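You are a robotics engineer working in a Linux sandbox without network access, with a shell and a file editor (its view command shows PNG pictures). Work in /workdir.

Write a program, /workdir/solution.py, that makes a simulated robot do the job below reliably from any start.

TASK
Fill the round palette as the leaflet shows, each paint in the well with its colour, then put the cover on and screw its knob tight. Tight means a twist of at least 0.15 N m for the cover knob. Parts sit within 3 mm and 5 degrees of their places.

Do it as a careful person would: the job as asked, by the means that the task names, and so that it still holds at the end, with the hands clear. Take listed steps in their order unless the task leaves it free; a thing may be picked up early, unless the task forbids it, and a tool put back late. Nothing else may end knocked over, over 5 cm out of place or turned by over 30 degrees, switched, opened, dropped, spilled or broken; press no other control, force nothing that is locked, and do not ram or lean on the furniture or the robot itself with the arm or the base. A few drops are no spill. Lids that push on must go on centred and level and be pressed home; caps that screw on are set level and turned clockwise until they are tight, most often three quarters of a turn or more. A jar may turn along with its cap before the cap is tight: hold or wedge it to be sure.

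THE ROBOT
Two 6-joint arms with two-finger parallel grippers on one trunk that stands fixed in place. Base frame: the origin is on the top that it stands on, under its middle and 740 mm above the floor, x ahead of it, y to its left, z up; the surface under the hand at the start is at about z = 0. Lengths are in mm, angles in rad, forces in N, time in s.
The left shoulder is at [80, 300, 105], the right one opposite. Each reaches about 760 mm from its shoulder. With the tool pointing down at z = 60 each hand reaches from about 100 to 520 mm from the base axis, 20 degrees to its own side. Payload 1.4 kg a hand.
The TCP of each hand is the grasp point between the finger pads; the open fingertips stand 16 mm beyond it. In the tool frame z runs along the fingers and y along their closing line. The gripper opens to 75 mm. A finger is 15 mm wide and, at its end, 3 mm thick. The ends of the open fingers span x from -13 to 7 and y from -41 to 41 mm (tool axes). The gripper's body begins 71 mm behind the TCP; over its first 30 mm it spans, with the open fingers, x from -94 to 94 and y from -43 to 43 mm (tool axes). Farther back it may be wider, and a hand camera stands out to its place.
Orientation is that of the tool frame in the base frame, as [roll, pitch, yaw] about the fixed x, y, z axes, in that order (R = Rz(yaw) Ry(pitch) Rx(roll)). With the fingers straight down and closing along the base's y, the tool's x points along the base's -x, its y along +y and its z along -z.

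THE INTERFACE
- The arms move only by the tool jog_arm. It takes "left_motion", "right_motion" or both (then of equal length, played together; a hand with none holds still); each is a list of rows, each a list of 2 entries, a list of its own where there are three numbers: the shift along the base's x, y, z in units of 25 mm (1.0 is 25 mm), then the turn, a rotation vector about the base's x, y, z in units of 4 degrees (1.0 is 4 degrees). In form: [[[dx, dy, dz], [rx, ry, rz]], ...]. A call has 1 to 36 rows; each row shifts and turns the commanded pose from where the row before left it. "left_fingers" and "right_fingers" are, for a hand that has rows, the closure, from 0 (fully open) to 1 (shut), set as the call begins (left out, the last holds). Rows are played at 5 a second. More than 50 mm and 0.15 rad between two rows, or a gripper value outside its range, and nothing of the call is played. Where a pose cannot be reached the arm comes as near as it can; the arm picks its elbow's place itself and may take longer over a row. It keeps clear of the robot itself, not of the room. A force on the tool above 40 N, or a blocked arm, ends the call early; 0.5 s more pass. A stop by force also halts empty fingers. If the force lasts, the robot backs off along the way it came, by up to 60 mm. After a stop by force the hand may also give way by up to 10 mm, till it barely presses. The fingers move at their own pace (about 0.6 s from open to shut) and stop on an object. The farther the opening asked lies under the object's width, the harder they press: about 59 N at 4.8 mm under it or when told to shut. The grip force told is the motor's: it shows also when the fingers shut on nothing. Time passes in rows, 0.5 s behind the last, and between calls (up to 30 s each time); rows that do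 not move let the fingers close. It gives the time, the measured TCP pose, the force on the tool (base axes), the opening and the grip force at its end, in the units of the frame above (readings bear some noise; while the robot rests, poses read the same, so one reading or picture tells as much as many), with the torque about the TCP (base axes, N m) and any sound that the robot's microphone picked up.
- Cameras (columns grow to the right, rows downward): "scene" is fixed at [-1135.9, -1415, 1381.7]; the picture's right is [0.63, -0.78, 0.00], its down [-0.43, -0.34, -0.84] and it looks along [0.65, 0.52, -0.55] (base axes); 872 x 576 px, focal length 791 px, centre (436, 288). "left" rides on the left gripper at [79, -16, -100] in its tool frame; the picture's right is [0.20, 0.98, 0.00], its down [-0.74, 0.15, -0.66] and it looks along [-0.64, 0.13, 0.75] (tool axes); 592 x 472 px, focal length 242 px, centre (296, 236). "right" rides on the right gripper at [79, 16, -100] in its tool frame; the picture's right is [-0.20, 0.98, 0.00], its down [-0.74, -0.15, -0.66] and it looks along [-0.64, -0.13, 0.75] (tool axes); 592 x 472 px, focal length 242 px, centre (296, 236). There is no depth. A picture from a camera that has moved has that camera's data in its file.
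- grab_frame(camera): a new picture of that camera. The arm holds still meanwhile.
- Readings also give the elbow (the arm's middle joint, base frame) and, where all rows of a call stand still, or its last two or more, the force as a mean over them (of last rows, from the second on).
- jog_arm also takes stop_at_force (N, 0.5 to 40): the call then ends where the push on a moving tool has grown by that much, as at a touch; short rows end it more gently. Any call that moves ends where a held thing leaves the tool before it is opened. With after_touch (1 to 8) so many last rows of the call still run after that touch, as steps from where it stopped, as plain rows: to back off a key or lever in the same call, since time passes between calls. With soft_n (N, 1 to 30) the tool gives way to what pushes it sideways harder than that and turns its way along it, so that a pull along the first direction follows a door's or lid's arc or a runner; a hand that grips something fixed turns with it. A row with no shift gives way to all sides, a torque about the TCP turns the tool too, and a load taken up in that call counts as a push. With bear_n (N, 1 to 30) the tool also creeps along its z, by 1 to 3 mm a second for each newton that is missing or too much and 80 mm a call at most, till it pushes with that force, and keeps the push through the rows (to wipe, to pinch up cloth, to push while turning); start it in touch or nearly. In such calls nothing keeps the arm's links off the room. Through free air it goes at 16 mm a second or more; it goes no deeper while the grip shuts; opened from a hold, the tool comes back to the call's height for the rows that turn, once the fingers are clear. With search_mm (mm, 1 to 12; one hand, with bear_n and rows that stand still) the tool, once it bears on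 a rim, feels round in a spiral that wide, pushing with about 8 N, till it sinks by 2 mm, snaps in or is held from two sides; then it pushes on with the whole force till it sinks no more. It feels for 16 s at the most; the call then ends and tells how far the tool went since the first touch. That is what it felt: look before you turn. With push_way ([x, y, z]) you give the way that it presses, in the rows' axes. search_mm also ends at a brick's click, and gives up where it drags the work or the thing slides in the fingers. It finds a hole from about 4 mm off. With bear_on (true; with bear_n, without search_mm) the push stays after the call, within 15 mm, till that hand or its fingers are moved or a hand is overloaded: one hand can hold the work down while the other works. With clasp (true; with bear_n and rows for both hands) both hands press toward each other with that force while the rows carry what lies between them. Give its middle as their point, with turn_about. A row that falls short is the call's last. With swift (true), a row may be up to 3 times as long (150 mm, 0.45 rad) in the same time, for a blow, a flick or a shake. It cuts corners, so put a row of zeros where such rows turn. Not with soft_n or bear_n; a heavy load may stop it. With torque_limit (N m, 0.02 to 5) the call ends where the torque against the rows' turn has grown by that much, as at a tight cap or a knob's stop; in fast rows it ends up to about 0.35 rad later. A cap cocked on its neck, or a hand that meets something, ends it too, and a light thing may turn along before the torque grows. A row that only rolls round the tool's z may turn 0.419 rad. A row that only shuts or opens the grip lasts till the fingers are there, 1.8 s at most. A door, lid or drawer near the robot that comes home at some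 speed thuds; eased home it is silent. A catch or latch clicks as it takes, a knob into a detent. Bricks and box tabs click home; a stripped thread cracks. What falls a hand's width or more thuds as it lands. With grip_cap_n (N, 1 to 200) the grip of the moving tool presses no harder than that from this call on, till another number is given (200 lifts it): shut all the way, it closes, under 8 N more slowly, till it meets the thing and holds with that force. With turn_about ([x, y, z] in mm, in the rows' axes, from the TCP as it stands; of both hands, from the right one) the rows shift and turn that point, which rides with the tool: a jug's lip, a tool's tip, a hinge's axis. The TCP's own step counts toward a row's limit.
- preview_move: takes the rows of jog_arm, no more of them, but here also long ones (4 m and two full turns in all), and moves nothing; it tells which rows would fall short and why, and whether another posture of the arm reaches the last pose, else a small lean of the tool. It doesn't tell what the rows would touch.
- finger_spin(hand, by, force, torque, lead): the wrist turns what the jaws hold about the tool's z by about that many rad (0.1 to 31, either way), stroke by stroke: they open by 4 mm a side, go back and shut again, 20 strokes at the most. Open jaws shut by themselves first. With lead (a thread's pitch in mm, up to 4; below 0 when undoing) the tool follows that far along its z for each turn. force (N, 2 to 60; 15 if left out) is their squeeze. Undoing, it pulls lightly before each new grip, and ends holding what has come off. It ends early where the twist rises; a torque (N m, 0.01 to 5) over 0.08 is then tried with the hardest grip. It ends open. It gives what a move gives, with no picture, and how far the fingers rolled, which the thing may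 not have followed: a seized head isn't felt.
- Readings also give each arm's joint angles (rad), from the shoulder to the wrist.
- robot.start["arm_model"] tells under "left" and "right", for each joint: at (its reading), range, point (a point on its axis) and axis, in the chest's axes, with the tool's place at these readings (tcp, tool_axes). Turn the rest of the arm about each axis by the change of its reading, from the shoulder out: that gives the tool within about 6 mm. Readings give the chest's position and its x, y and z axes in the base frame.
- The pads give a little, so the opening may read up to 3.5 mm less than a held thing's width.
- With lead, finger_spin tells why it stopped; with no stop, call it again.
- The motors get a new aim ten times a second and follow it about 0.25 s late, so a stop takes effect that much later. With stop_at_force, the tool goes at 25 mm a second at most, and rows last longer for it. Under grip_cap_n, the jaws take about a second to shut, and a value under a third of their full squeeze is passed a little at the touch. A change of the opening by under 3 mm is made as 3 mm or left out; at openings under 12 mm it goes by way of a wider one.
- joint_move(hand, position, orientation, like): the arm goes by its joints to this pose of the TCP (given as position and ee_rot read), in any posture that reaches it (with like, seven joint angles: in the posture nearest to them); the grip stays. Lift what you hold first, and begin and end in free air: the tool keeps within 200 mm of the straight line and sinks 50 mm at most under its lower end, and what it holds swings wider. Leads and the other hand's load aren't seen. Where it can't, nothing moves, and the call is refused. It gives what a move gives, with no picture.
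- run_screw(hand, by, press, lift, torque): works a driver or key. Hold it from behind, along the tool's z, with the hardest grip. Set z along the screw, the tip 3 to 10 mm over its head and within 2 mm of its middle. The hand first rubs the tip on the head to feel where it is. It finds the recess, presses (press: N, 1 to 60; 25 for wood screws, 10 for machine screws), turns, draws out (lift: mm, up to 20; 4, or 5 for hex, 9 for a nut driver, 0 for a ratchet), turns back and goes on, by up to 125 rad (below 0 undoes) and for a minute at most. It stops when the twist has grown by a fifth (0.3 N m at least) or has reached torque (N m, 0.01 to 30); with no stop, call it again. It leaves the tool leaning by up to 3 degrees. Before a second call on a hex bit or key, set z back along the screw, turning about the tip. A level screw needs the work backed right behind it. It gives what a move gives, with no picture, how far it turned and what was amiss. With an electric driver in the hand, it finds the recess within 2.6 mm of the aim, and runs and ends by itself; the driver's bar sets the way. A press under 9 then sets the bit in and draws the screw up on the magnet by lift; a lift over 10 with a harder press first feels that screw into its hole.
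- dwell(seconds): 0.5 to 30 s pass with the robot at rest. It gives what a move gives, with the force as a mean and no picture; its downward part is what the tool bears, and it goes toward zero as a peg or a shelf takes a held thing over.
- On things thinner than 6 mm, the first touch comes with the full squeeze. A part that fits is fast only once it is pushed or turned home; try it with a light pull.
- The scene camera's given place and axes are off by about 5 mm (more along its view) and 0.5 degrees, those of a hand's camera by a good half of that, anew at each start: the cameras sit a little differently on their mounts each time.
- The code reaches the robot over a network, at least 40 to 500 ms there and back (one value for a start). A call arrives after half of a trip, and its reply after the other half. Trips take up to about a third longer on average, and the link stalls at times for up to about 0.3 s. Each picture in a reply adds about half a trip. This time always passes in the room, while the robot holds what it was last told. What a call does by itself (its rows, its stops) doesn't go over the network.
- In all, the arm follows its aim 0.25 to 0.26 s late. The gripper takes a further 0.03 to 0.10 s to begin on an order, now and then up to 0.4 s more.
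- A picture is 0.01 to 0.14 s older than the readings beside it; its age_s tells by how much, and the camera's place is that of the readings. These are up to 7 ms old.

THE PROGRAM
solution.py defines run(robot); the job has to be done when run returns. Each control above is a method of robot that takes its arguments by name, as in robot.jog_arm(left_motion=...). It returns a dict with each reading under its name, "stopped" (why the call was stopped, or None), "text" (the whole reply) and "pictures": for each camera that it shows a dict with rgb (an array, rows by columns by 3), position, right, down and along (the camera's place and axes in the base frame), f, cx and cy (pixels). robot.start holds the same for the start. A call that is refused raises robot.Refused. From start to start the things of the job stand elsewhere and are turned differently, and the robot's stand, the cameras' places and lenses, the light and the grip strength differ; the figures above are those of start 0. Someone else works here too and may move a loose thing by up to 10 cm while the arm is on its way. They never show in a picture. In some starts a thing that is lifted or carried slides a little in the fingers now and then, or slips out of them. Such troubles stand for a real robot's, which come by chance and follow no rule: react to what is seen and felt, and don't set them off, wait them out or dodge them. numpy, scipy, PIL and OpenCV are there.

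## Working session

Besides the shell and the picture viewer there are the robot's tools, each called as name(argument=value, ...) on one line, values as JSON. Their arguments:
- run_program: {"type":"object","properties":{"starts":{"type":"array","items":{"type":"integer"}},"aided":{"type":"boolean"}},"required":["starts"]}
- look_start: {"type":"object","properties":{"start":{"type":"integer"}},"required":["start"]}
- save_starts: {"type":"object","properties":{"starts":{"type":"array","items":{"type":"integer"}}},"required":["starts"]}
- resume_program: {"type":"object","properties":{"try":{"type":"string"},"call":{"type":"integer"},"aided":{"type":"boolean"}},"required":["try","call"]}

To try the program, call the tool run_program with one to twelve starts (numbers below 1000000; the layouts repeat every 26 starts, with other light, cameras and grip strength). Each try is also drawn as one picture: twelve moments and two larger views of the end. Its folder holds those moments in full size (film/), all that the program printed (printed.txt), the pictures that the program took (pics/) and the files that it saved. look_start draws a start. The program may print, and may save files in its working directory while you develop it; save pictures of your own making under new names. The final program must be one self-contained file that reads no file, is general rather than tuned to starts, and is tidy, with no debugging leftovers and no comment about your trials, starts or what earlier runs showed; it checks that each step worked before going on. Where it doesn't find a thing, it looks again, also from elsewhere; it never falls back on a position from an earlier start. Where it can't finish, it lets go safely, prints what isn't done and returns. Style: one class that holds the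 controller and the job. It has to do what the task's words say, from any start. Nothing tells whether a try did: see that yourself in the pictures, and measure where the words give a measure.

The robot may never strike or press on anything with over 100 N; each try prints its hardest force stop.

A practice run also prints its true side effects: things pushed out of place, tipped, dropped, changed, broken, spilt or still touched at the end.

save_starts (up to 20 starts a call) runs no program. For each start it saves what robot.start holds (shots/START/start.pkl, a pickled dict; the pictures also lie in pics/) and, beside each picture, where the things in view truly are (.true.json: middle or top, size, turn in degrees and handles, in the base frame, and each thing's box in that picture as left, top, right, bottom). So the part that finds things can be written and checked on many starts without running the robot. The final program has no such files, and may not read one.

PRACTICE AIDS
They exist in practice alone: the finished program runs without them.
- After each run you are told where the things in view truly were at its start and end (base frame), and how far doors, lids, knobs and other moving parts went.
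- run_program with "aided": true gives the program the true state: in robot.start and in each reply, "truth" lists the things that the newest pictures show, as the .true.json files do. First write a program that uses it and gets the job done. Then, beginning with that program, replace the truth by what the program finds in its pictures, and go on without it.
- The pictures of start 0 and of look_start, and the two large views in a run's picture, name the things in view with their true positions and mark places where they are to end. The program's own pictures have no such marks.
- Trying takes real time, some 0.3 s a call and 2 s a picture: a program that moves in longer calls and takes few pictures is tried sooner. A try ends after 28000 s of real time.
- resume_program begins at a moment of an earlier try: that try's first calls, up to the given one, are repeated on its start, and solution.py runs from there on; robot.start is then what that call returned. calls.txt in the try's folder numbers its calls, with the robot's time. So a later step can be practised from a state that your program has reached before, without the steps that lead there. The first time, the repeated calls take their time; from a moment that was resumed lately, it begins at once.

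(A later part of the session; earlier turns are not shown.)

View /workdir/runs/004_start0/film.png

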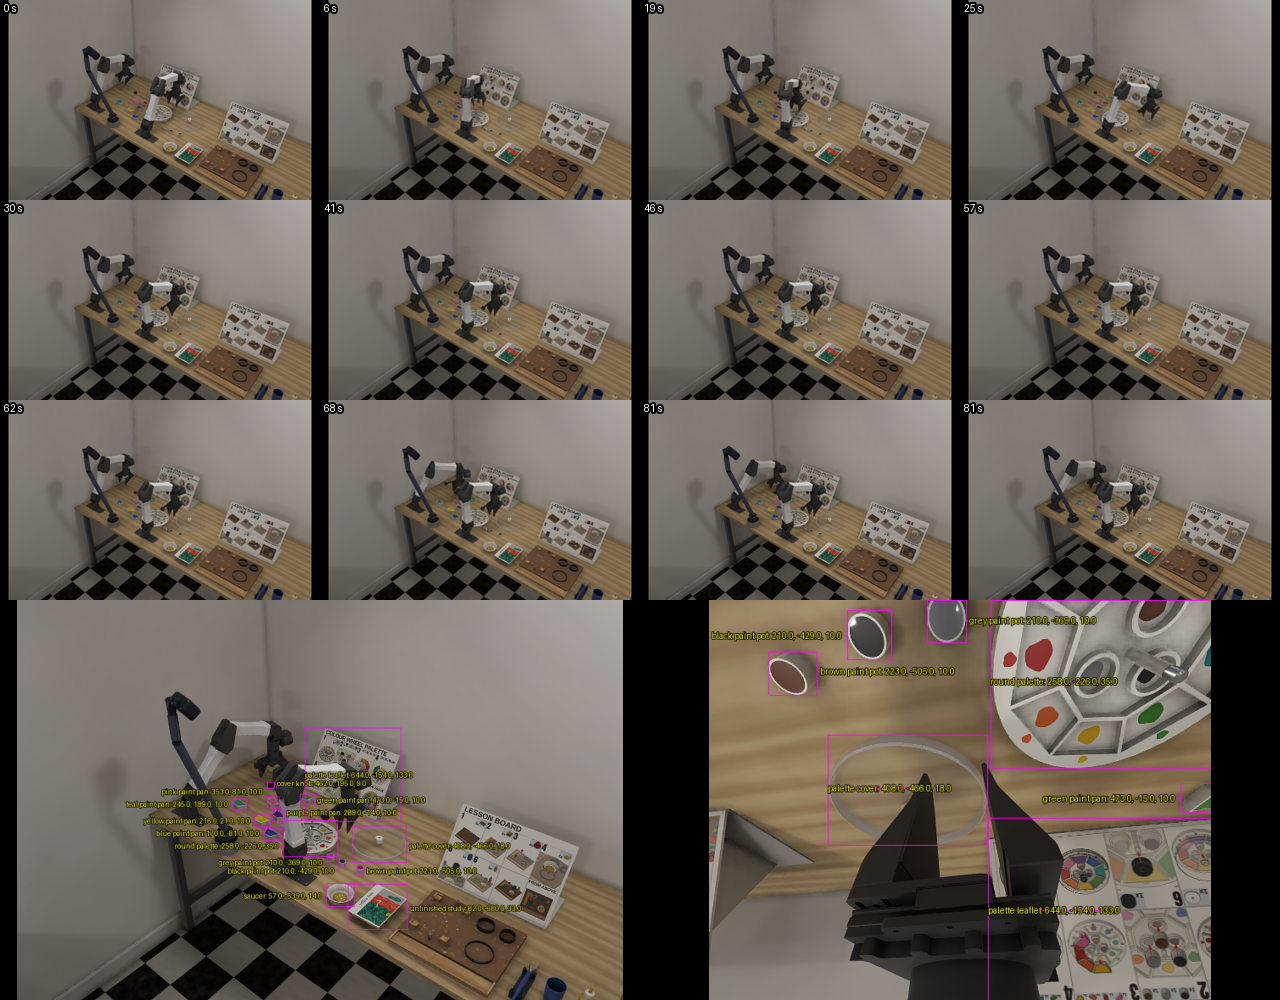

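```bash
cd /workdir; cat > mont.py <<'EOF'
import sys
from PIL import Image, ImageDraw
def mont(files,out,cols=3,scale=1.0,rot=True):
    ims=[]
    for f in files:
        im=Image.open(f).convert('RGB')
        if rot and 'scene' not in f: im=im.rotate(180)
        im=im.resize((int(592*scale),int(472*scale)),Image.LANCZOS)
        ImageDraw.Draw(im).text((3,3),f.split('/')[-1],fill=(255,255,0)); ims.append(im)
    w,h=ims[0].size; rows=(len(ims)+cols-1)//cols
    W=Image.new('RGB',(w*cols,h*rows))
    for i,im in enumerate(ims): W.paste(im,(w*(i%cols),h*(i//cols)))
    W.save(out)
if __name__=='__main__':
    mont(sys.argv[4:],sys.argv[1],int(sys.argv[2]),float(sys.argv[3]))
EOF
cd runs/004_start0/pics; python3 /workdir/mont.py /workdir/tmp/a.png 3 1 004_right.png 006_right.png 011_right.png 016_right.png 021_right.png 025_right.png 030_right.png 034_right.png 037_right.png;  python3 /workdir/mont.py /workdir/tmp/b.png 3 1 0{91,94,96,99}_left.png 10{1,3}_left.png
```

```text
(no output)
```

View /workdir/tmp/a.png

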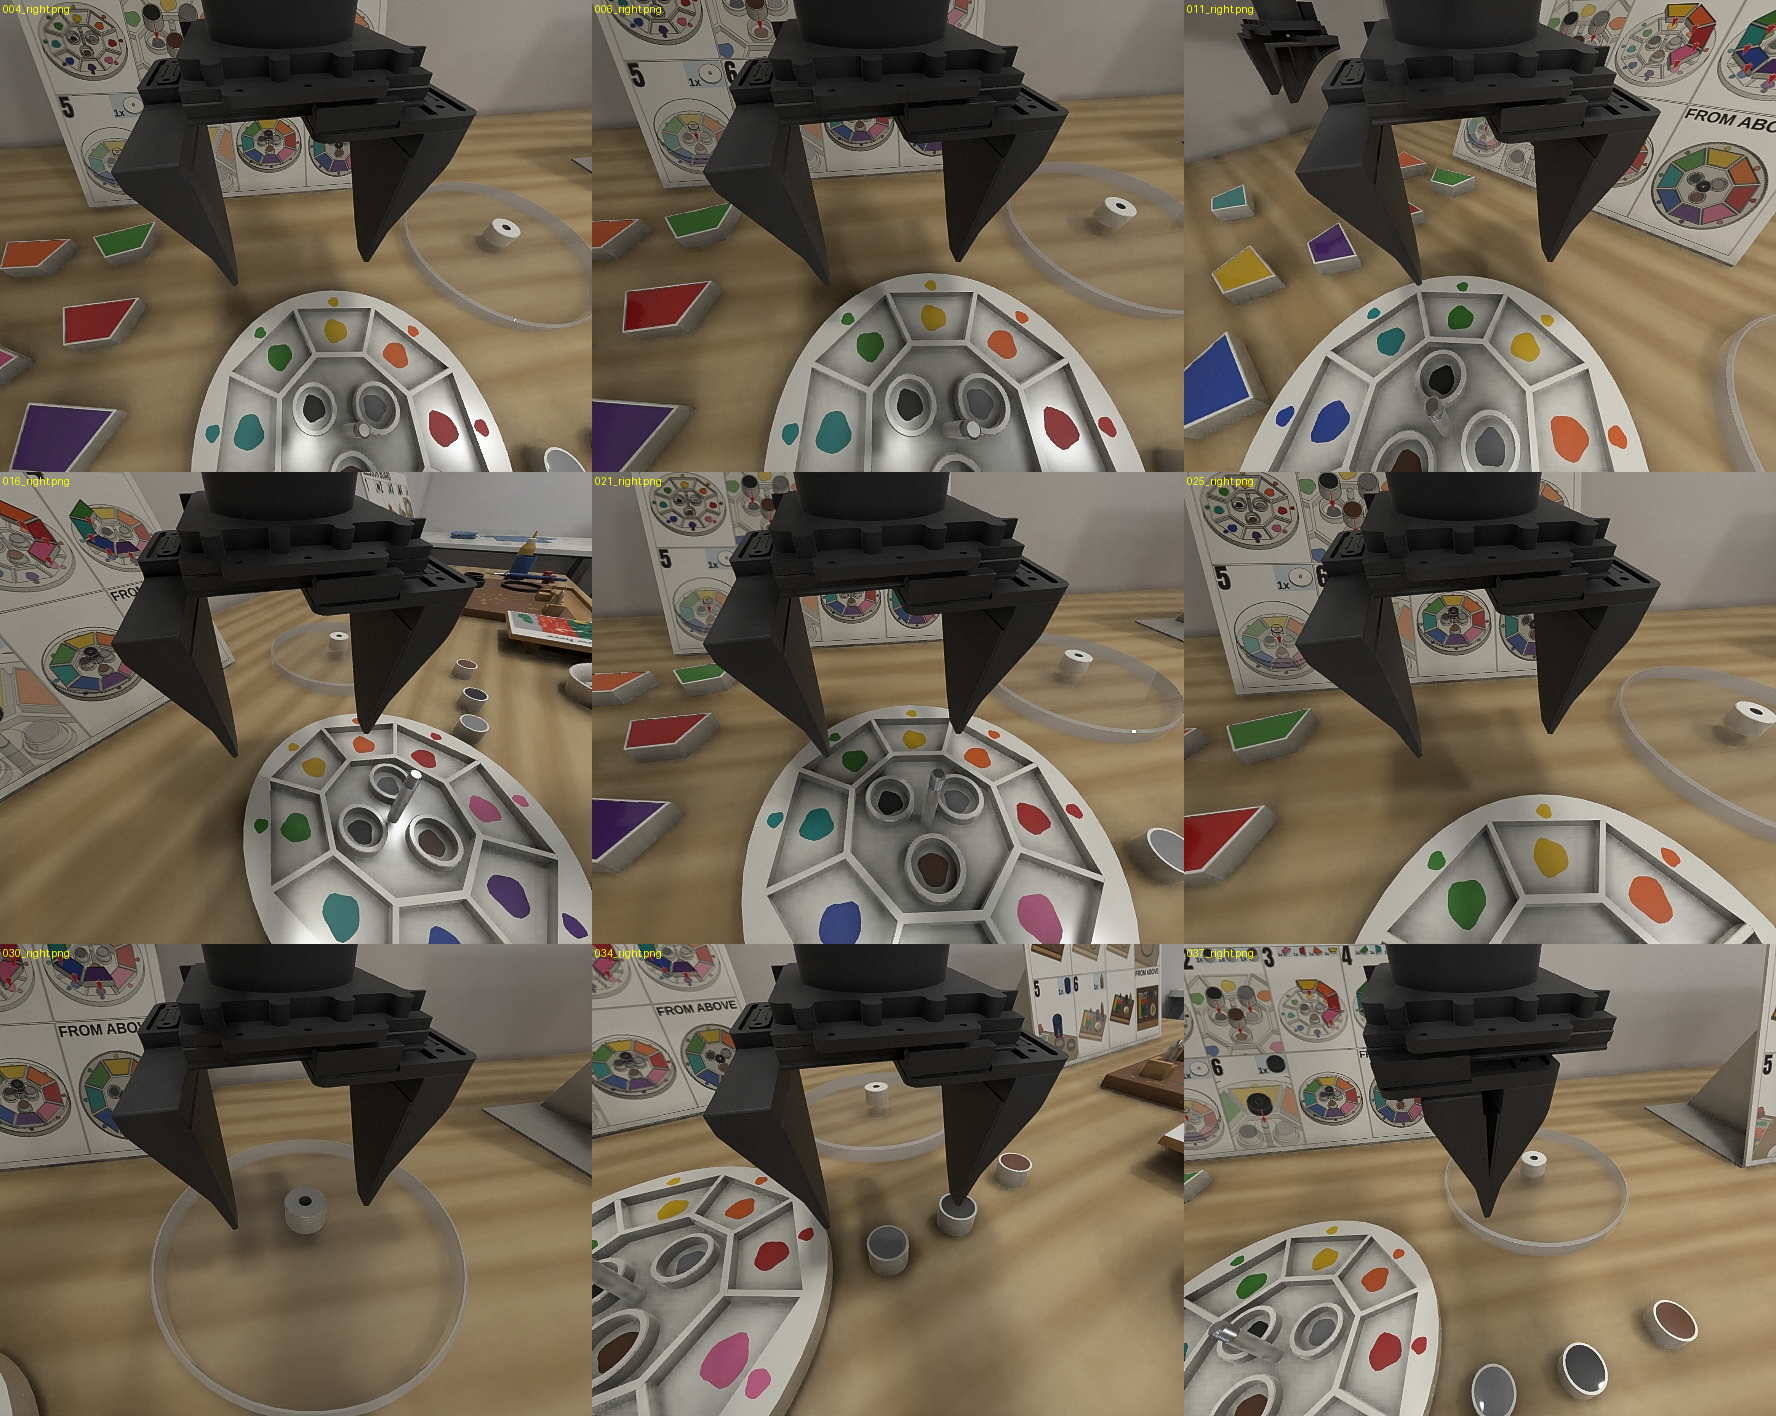

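View /workdir/tmp/b.png

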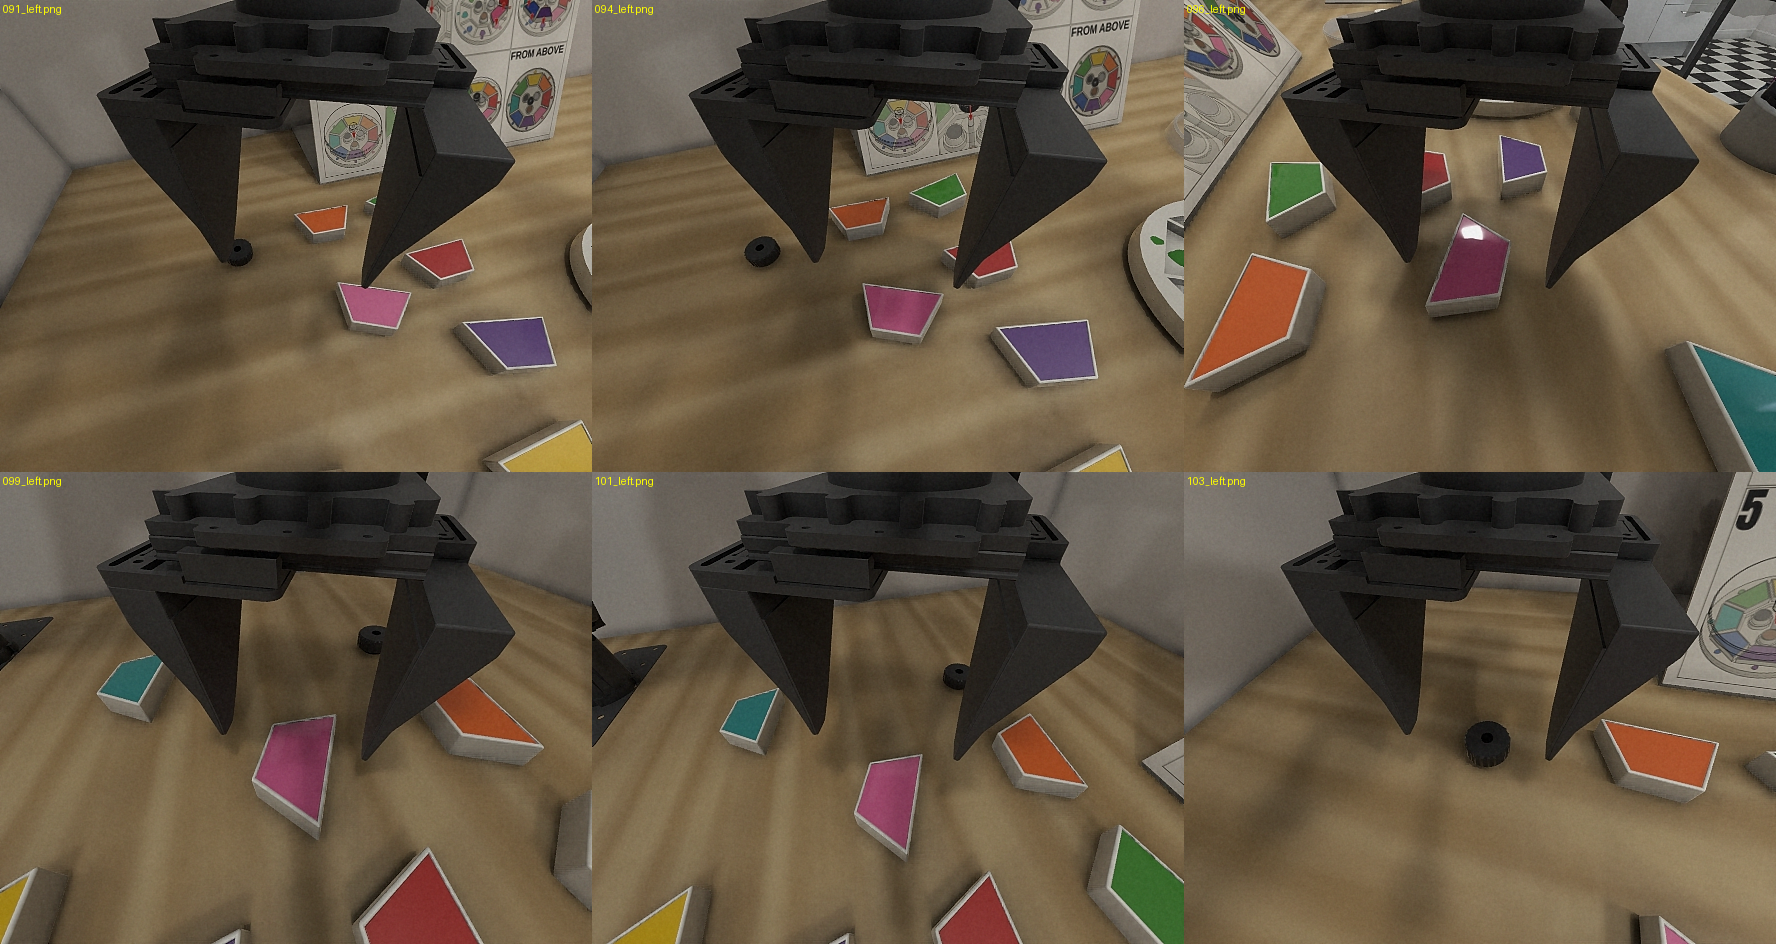

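```bash
cd /workdir; python3 -c "
from PIL import Image
P='runs/004_start0/pics/'
a=Image.open(P+'021_right.png').rotate(180).crop((140,220,560,472)).resize((1680,1008),Image.BICUBIC)
b=Image.open(P+'034_right.png').rotate(180).crop((0,110,460,472)).resize((1380,1086),Image.BICUBIC)
a.save('tmp/a.png'); b.save('tmp/b.png')
"
```

```text
(no output)
```

View /workdir/tmp/a.png

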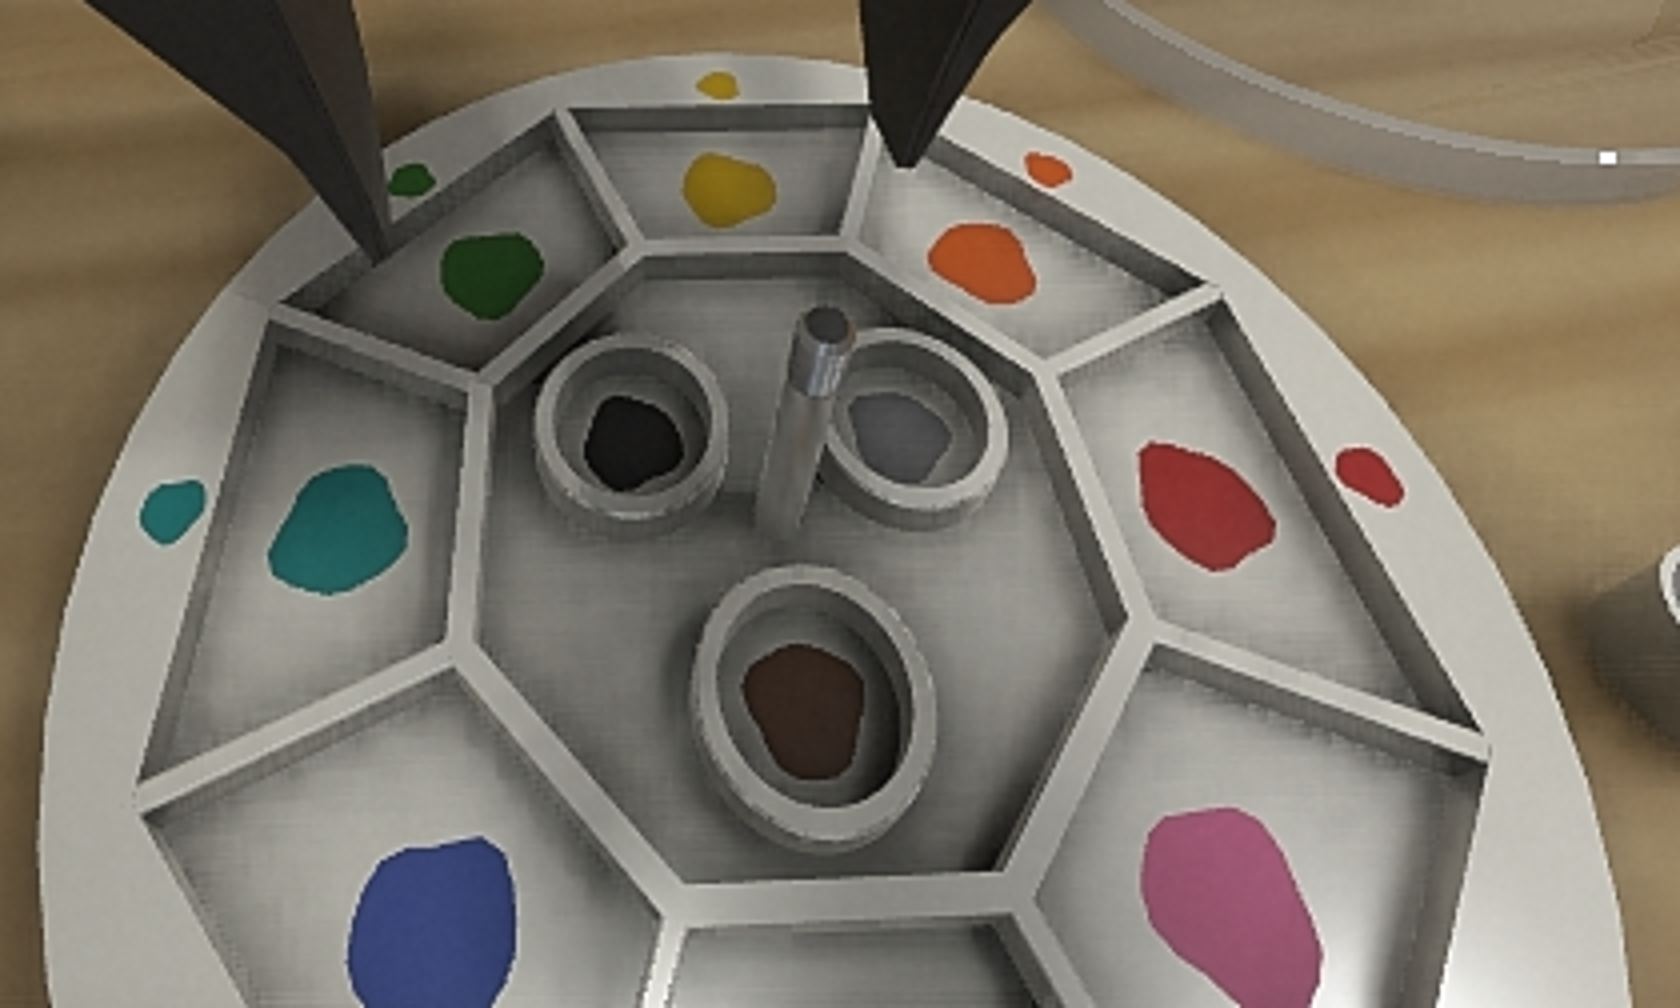

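View /workdir/tmp/b.png

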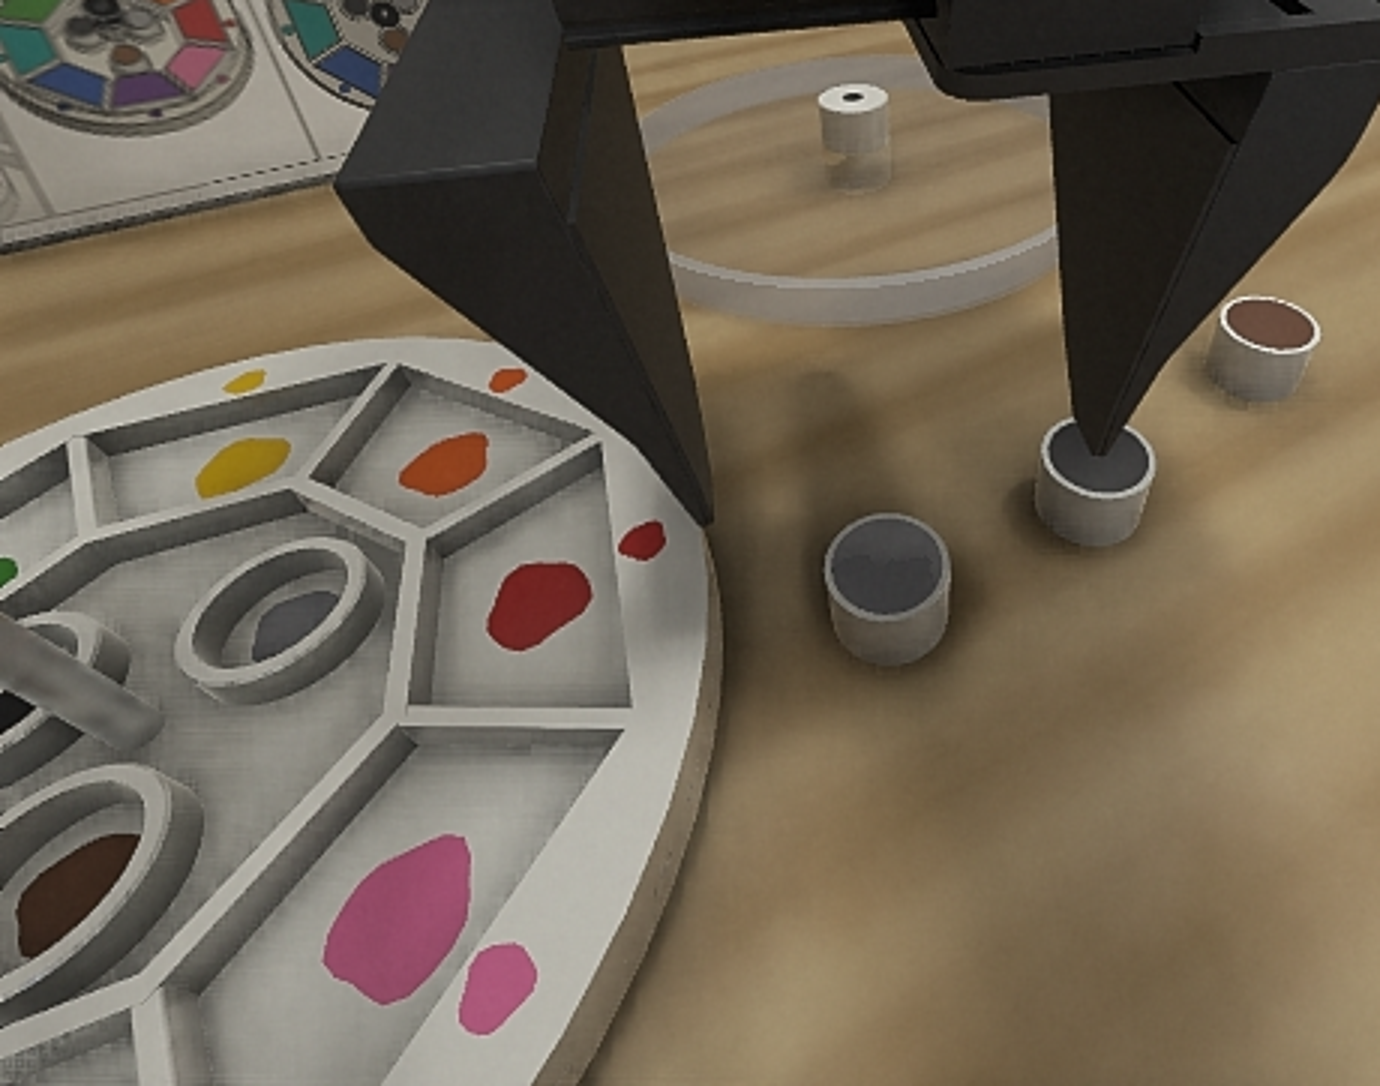

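```bash
cd /workdir; cat > dev0.py <<'EOF'
import numpy as np, cv2, pickle, json
from scipy.spatial.transform import Rotation as Rot
from scipy.optimize import least_squares
from scipy import ndimage as ndi
def camRt(p):
    R=np.stack([p['right'],p['down'],p['along']],1); u,_,vt=np.linalg.svd(R); return u@vt,np.array(p['position'],float)
def proj(p,R,t,X):
    c=(X-t)@R
    return np.stack([p['f']*c[...,0]/c[...,2]+p['cx'],p['f']*c[...,1]/c[...,2]+p['cy']],-1)
def back(p,R,t,uv,z):
    uv=np.asarray(uv,float)
    d=np.stack([(uv[...,0]-p['cx'])/p['f'],(uv[...,1]-p['cy'])/p['f'],np.ones(uv.shape[:-1])],-1)@R.T
    return t+d*((z-t[2])/d[...,2])[...,None]
def ortho(p,R,t,c,z,half,res):
    n=int(2*half/res); g=(np.arange(n)-n/2+.5)*res
    X=np.stack(np.broadcast_arrays(c[0]-g[:,None],c[1]-g[None,:],z+0*g[:,None]),-1)
    uv=(proj(p,R,t,X)-0.5).astype(np.float32)
    return cv2.remap(p['rgb'],uv[...,0],uv[...,1],cv2.INTER_CUBIC)
EOF
python3 - <<'EOF'
from dev0 import *
L=pickle.load(open('runs/004_start0/log.pkl','rb'))
for h,r,l in L:
    p=r['pictures'][h]
    print(h,[t['centre'] for t in r['truth'] if 'round' in t['name']] if isinstance(r['truth'],list) else r['truth'].keys(), p['age_s'])
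    if h!='scene':
        R,t=camRt(p); Rt=Rot.from_euler('xyz',l[h+'_ee_rot']).as_matrix()
        print('   ',np.round(Rt.T@(t-l[h+'_position']),1), np.round((Rt.T@R).T.ravel(),3))
print(L[0][1]['truth'][0] if isinstance(L[0][1]['truth'],list) else L[0][1]['truth'])
ims=[]
for s in range(26):
    d=pickle.load(open(f'shots/{s}/start.pkl','rb')); p=d['pictures']['right']; R,t=camRt(p)
    T=json.load(open(f'shots/{s}/pics/000_scene.true.json'))['things'][0]
    ims.append(ortho(p,R,t,T['centre'],14,140,1))
    if s<6:
        for h in ('left','right'):
            R,t=camRt(d['pictures'][h]);Rt=Rot.from_euler('xyz',d[h+'_ee_rot']).as_matrix()
            print(s,h,np.round(Rt.T@(t-d[h+'_position']),1), np.round((Rt.T@R).T.ravel(),3))
ims+=[ims[0]*0]*2
cv2.imwrite('tmp/a.png',np.vstack([np.hstack(ims[i*7:i*7+7]) for i in range(4)])[...,::-1])
EOF
```

```text
right [[337.0, -202.0, 35.0]] 0.015
    [  78.3   16.3 -100. ] [-0.201  0.98  -0.002 -0.739 -0.153 -0.656 -0.642 -0.13   0.755]
right [[258.0, -226.0, 35.0]] 0.047
    [  78.1   16.1 -100.1] [-0.201  0.979 -0.001 -0.739 -0.153 -0.656 -0.643 -0.131  0.755]
right [[258.0, -226.0, 35.0]] 0.045
    [  78.4   16.3 -100.1] [-0.201  0.98  -0.002 -0.74  -0.153 -0.655 -0.642 -0.13   0.755]
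right [[258.0, -226.0, 35.0]] 0.043
    [  78.1   16.2 -100.3] [-0.201  0.98  -0.    -0.74  -0.152 -0.656 -0.642 -0.132  0.755]
right [[258.0, -226.0, 35.0]] 0.019
    [ 78.4  16.1 -99.5] [-0.198  0.98  -0.002 -0.739 -0.151 -0.656 -0.643 -0.129  0.755]
right [[258.0, -226.0, 35.0]] 0.019
    [ 78.9  15.9 -99.9] [-0.203  0.979 -0.002 -0.738 -0.154 -0.657 -0.644 -0.132  0.754]
right [[258.0, -226.0, 35.0]] 0.022
    [ 78.2  16.6 -99.9] [-0.202  0.979  0.    -0.739 -0.153 -0.656 -0.642 -0.133  0.755]
right [[258.0, -226.0, 35.0]] 0.021
    [  78.4   17.2 -100.2] [-0.203  0.979  0.001 -0.74  -0.153 -0.655 -0.642 -0.134  0.755]
right [[258.0, -226.0, 35.0]] 0.023
    [ 77.8  15.8 -99.9] [-0.2    0.98  -0.002 -0.74  -0.152 -0.655 -0.642 -0.129  0.756]
right [[258.0, -226.0, 35.0]] 0.021
    [ 78.4  16.5 -99.8] [-0.203  0.979 -0.001 -0.74  -0.154 -0.655 -0.642 -0.132  0.755]
right [[258.0, -226.0, 35.0]] 0.029
    [ 78.3  15.8 -99.6] [-0.201  0.98  -0.002 -0.739 -0.153 -0.656 -0.643 -0.131  0.755]
right [[258.0, -226.0, 35.0]] 0.028
    [ 78.2  16.4 -99.8] [-0.202  0.979 -0.001 -0.739 -0.153 -0.656 -0.643 -0.131  0.755]
right [[258.0, -226.0, 35.0]] 0.027
    [ 78.1  16.2 -99.9] [-0.201  0.98  -0.001 -0.739 -0.152 -0.656 -0.643 -0.131  0.755]
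right [[258.0, -226.0, 35.0]] 0.026
    [  78.2   16.1 -100. ] [-0.202  0.979 -0.001 -0.74  -0.153 -0.655 -0.641 -0.132  0.756]
right [[258.0, -226.0, 35.0]] 0.048
    [ 78.2  16.3 -99.8] [-0.203  0.979 -0.001 -0.739 -0.153 -0.656 -0.643 -0.133  0.755]
right [[258.0, -226.0, 35.0]] 0.024
    [  77.9   16.4 -100. ] [-0.202  0.979 -0.    -0.739 -0.153 -0.656 -0.642 -0.133  0.755]
right [[258.0, -226.0, 35.0]] 0.022
    [  78.1   16.1 -100.1] [-0.202  0.979 -0.002 -0.739 -0.153 -0.656 -0.642 -0.131  0.755]
left [[258.0, -226.0, 35.0]] 0.039
    [  77.8  -16.2 -100.6] [ 0.204  0.979 -0.    -0.739  0.154 -0.656 -0.642  0.134  0.755]
left [[258.0, -226.0, 35.0]] 0.047
    [  78.4  -16.1 -101.1] [ 0.204  0.979 -0.001 -0.738  0.153 -0.657 -0.643  0.135  0.754]
left [[258.0, -226.0, 35.0]] 0.048
    [  79.4  -16.  -100.9] [ 0.205  0.979  0.002 -0.739  0.156 -0.656 -0.642  0.133  0.755]
left [[258.0, -226.0, 35.0]] 0.02
    [  78.3  -16.9 -100.9] [ 0.205  0.979 -0.001 -0.737  0.154 -0.658 -0.644  0.136  0.753]
left [[258.0, -226.0, 35.0]] 0.018
    [  78.7  -16.7 -100.4] [ 0.205  0.979 -0.    -0.737  0.154 -0.658 -0.644  0.135  0.753]
left [[258.0, -226.0, 35.0]] 0.041
    [  78.2  -16.7 -100.8] [ 0.203  0.979 -0.002 -0.738  0.152 -0.657 -0.643  0.135  0.754]
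scene [[258.0, -226.0, 35.0]] 0.037
{'name': 'round palette', 'centre': [337.0, -202.0, 35.0], 'size': [226.0, 226.0, 70.0], 'yaw': -99.0, 'tilt': 0, 'foot_top_z': [0.0, 70.0]}
0 left [  78.1  -16.4 -100.9] [ 0.205  0.979 -0.001 -0.739  0.154 -0.656 -0.642  0.135  0.755]
0 right [  78.2   16.1 -100.1] [-0.201  0.98  -0.001 -0.74  -0.152 -0.655 -0.642 -0.131  0.755]
1 left [  78.3  -16.7 -101. ] [ 0.203  0.979 -0.    -0.738  0.153 -0.657 -0.643  0.134  0.754]
1 right [  78.    16.1 -100. ] [-0.204  0.979 -0.001 -0.739 -0.155 -0.656 -0.642 -0.133  0.755]
2 left [  78.5  -15.3 -101.2] [ 0.202  0.979 -0.002 -0.738  0.151 -0.657 -0.643  0.135  0.754]
2 right [ 78.4  17.  -99.9] [-0.203  0.979 -0.001 -0.739 -0.154 -0.656 -0.643 -0.132  0.754]
3 left [  78.2  -16.7 -100.7] [ 0.203  0.979 -0.001 -0.738  0.152 -0.658 -0.644  0.134  0.753]
3 right [  78.7   15.4 -100.1] [-0.203  0.979 -0.002 -0.737 -0.154 -0.658 -0.644 -0.132  0.753]
4 left [  78.2  -17.1 -100.9] [ 0.202  0.979 -0.    -0.738  0.152 -0.658 -0.644  0.133  0.753]
4 right [ 78.2  15.7 -99.8] [-0.203  0.979 -0.    -0.738 -0.153 -0.658 -0.644 -0.133  0.753]
5 left [  78.2  -16.6 -100.7] [ 0.202  0.979  0.001 -0.737  0.153 -0.658 -0.645  0.132  0.753]
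5 right [ 78.4  16.1 -99.7] [-0.204  0.979  0.001 -0.737 -0.153 -0.658 -0.644 -0.135  0.753]
```

View /workdir/tmp/a.png

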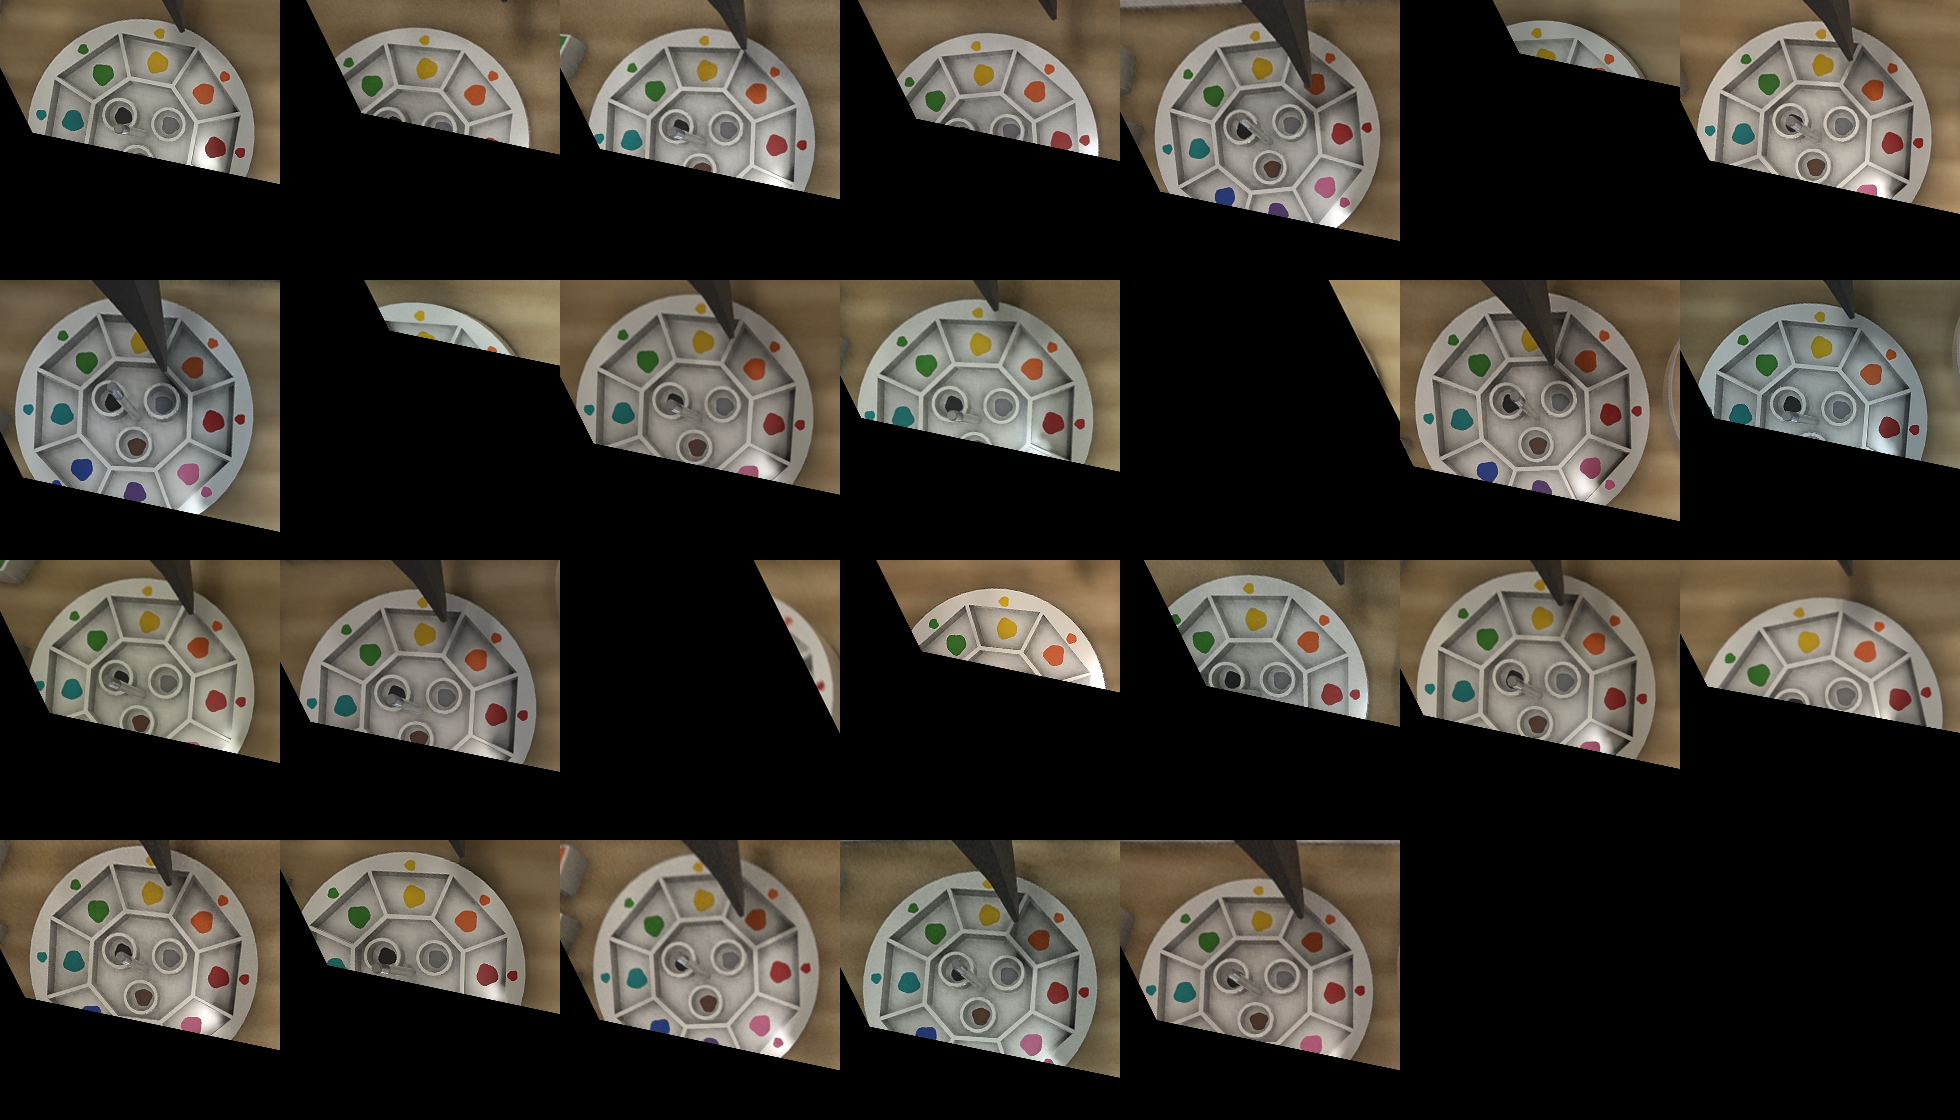

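```bash
cd /workdir; cat > dev1.py <<'EOF'
from dev0 import *
NAMES=['yellow','green','teal','blue','purple','pink','red','orange']
HUE=dict(yellow=46,green=112,teal=178,blue=226,purple=272,pink=331,red=358,orange=18)
def blobs(rgb):
    hsv=cv2.cvtColor(cv2.GaussianBlur(rgb,(0,0),0.8).astype(np.float32)/255,cv2.COLOR_RGB2HSV)
    out=[]
    for k,n in enumerate(NAMES):
        d=np.abs((hsv[...,0]-HUE[n]+180)%360-180)
        tol={'yellow':9,'orange':9,'red':9,'pink':15}.get(n,24); smin={'yellow':.66,'orange':.62,'red':.5}.get(n,.33)
        m=((d<tol)&(hsv[...,1]>smin)&(hsv[...,2]>.1)).astype(np.uint8)
        c,lab,st,cen=cv2.connectedComponentsWithStats(m)
        for i in range(1,c):
            x,y,w,h,a=st[i]
            if a>15 and x>0 and y>0 and x+w<rgb.shape[1] and y+h<rgb.shape[0]: out.append((k,cen[i]+.5,a))
    return out
def dabs():
    a=np.radians(45*np.arange(8)); u=np.stack([np.cos(a),np.sin(a),0*a],1)
    return np.concatenate([u*76+[0,0,8],u*104+[0,0,16]])
def init(p,c,yaw):
    R,t=camRt(p); Rp=Rot.from_euler('z',yaw+90,degrees=True).as_matrix()
    R=Rp.T@R; t=Rp.T@(t-[c[0],c[1],0]); D=dabs(); B=blobs(p['rgb'])
    idx=[];uv=[]
    for j in range(16):
        best=None
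        for k,q,a in B:
            if k!=j%8: continue
            X=back(p,R,t,q,D[j,2]); cz=((X-t)@R)[2]; area=a*(cz/p['f'])**2*cz/abs(t[2]-D[j,2])
            if np.linalg.norm(X-D[j])<25 and (250<area<480 if j<8 else 40<area<110): best=q
        if best is not None: idx.append(j); uv.append(best)
    if len(idx)<5: return None
    uv=np.array(uv)
    f=lambda x:(proj(p,Rot.from_rotvec(x[:3]).as_matrix()@R,t+x[3:],D[idx])-uv).ravel()
    s=least_squares(f,np.zeros(6),loss='soft_l1')
    return Rot.from_rotvec(s.x[:3]).as_matrix()@R,t+s.x[3:],idx,uv,(R,t)
def views():
    V=[]
    L=pickle.load(open('runs/004_start0/log.pkl','rb'))
    for h,r,l in L:
        if h=='right':
            T=r['truth'][0]; V.append((r['pictures'][h],T,l))
    for s in range(26):
        d=pickle.load(open(f'shots/{s}/start.pkl','rb'))
        V.append((d['pictures']['right'],json.load(open(f'shots/{s}/pics/000_scene.true.json'))['things'][0],d))
    return V
if __name__=='__main__':
    V=[]
    for p,T,l in views():
        r=init(p,T['centre'],T['yaw'])
        if r: V.append((p,T,l)+r)
    print(len(V))
    D0=dabs()
    def f(x):
        D=D0+x[:48].reshape(16,3); o=[]
        for i,(p,T,l,R,t,idx,uv,_) in enumerate(V):
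            y=x[48+6*i:54+6*i]
            o.append((proj(p,Rot.from_rotvec(y[:3]).as_matrix()@R,t+y[3:],D[idx])-uv).ravel())
        o.append((D[8:,2]-16)*5); o.append((D[:8,2]-D[:8,2].mean())*5); o.append(x[:48].reshape(16,3)[:,:2].ravel()*.05)
        return np.concatenate(o)
    s=least_squares(f,np.zeros(48+6*len(V)),loss='soft_l1',f_scale=.5)
    D=D0+s.x[:48].reshape(16,3)
    print(np.round(D,2), np.round(np.hypot(D[:,0],D[:,1]),2), np.std(s.fun))
    W=[]
    for i,(p,T,l,R,t,idx,uv,n) in enumerate(V):
        y=s.x[48+6*i:54+6*i]; W.append((p,T,l,Rot.from_rotvec(y[:3]).as_matrix()@R,t+y[3:],n,len(idx)))
    pickle.dump((W,D),open('tmp/views.pkl','wb'))
    ims=[ortho(w[0],w[3],w[4],[0,0],16,120,.3) for w in W[1:7:1]]
    cv2.imwrite('tmp/a.png',np.vstack([np.hstack(ims[:2]),np.hstack(ims[4:6])])[...,::-1])
EOF
python3 dev1.py
```

```text
37
[[ 7.6980e+01  1.1000e-01  6.5000e+00]
 [ 5.4300e+01  5.4530e+01  6.5000e+00]
 [-2.0000e-01  7.7100e+01  6.4900e+00]
 [-5.4700e+01  5.4550e+01  6.4900e+00]
 [-7.7200e+01  1.1000e-01  6.5000e+00]
 [-5.4620e+01 -5.4510e+01  6.5000e+00]
 [-7.0000e-02 -7.7110e+01  6.5100e+00]
 [ 5.4390e+01 -5.4440e+01  6.5200e+00]
 [ 1.0329e+02  0.0000e+00  1.5990e+01]
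 [ 7.3070e+01  7.2800e+01  1.6010e+01]
 [ 1.1000e-01  1.0310e+02  1.6000e+01]
 [-7.2790e+01  7.3090e+01  1.6010e+01]
 [-1.0291e+02  1.6000e-01  1.6010e+01]
 [-7.2790e+01 -7.3260e+01  1.5990e+01]
 [ 1.1000e-01 -1.0324e+02  1.5990e+01]
 [ 7.3040e+01 -7.2990e+01  1.5990e+01]] [ 76.98  76.96  77.1   77.25  77.2   77.17  77.11  76.95 103.29 103.14
 103.1  103.15 102.91 103.28 103.24 103.26] 0.10945061485150143
```

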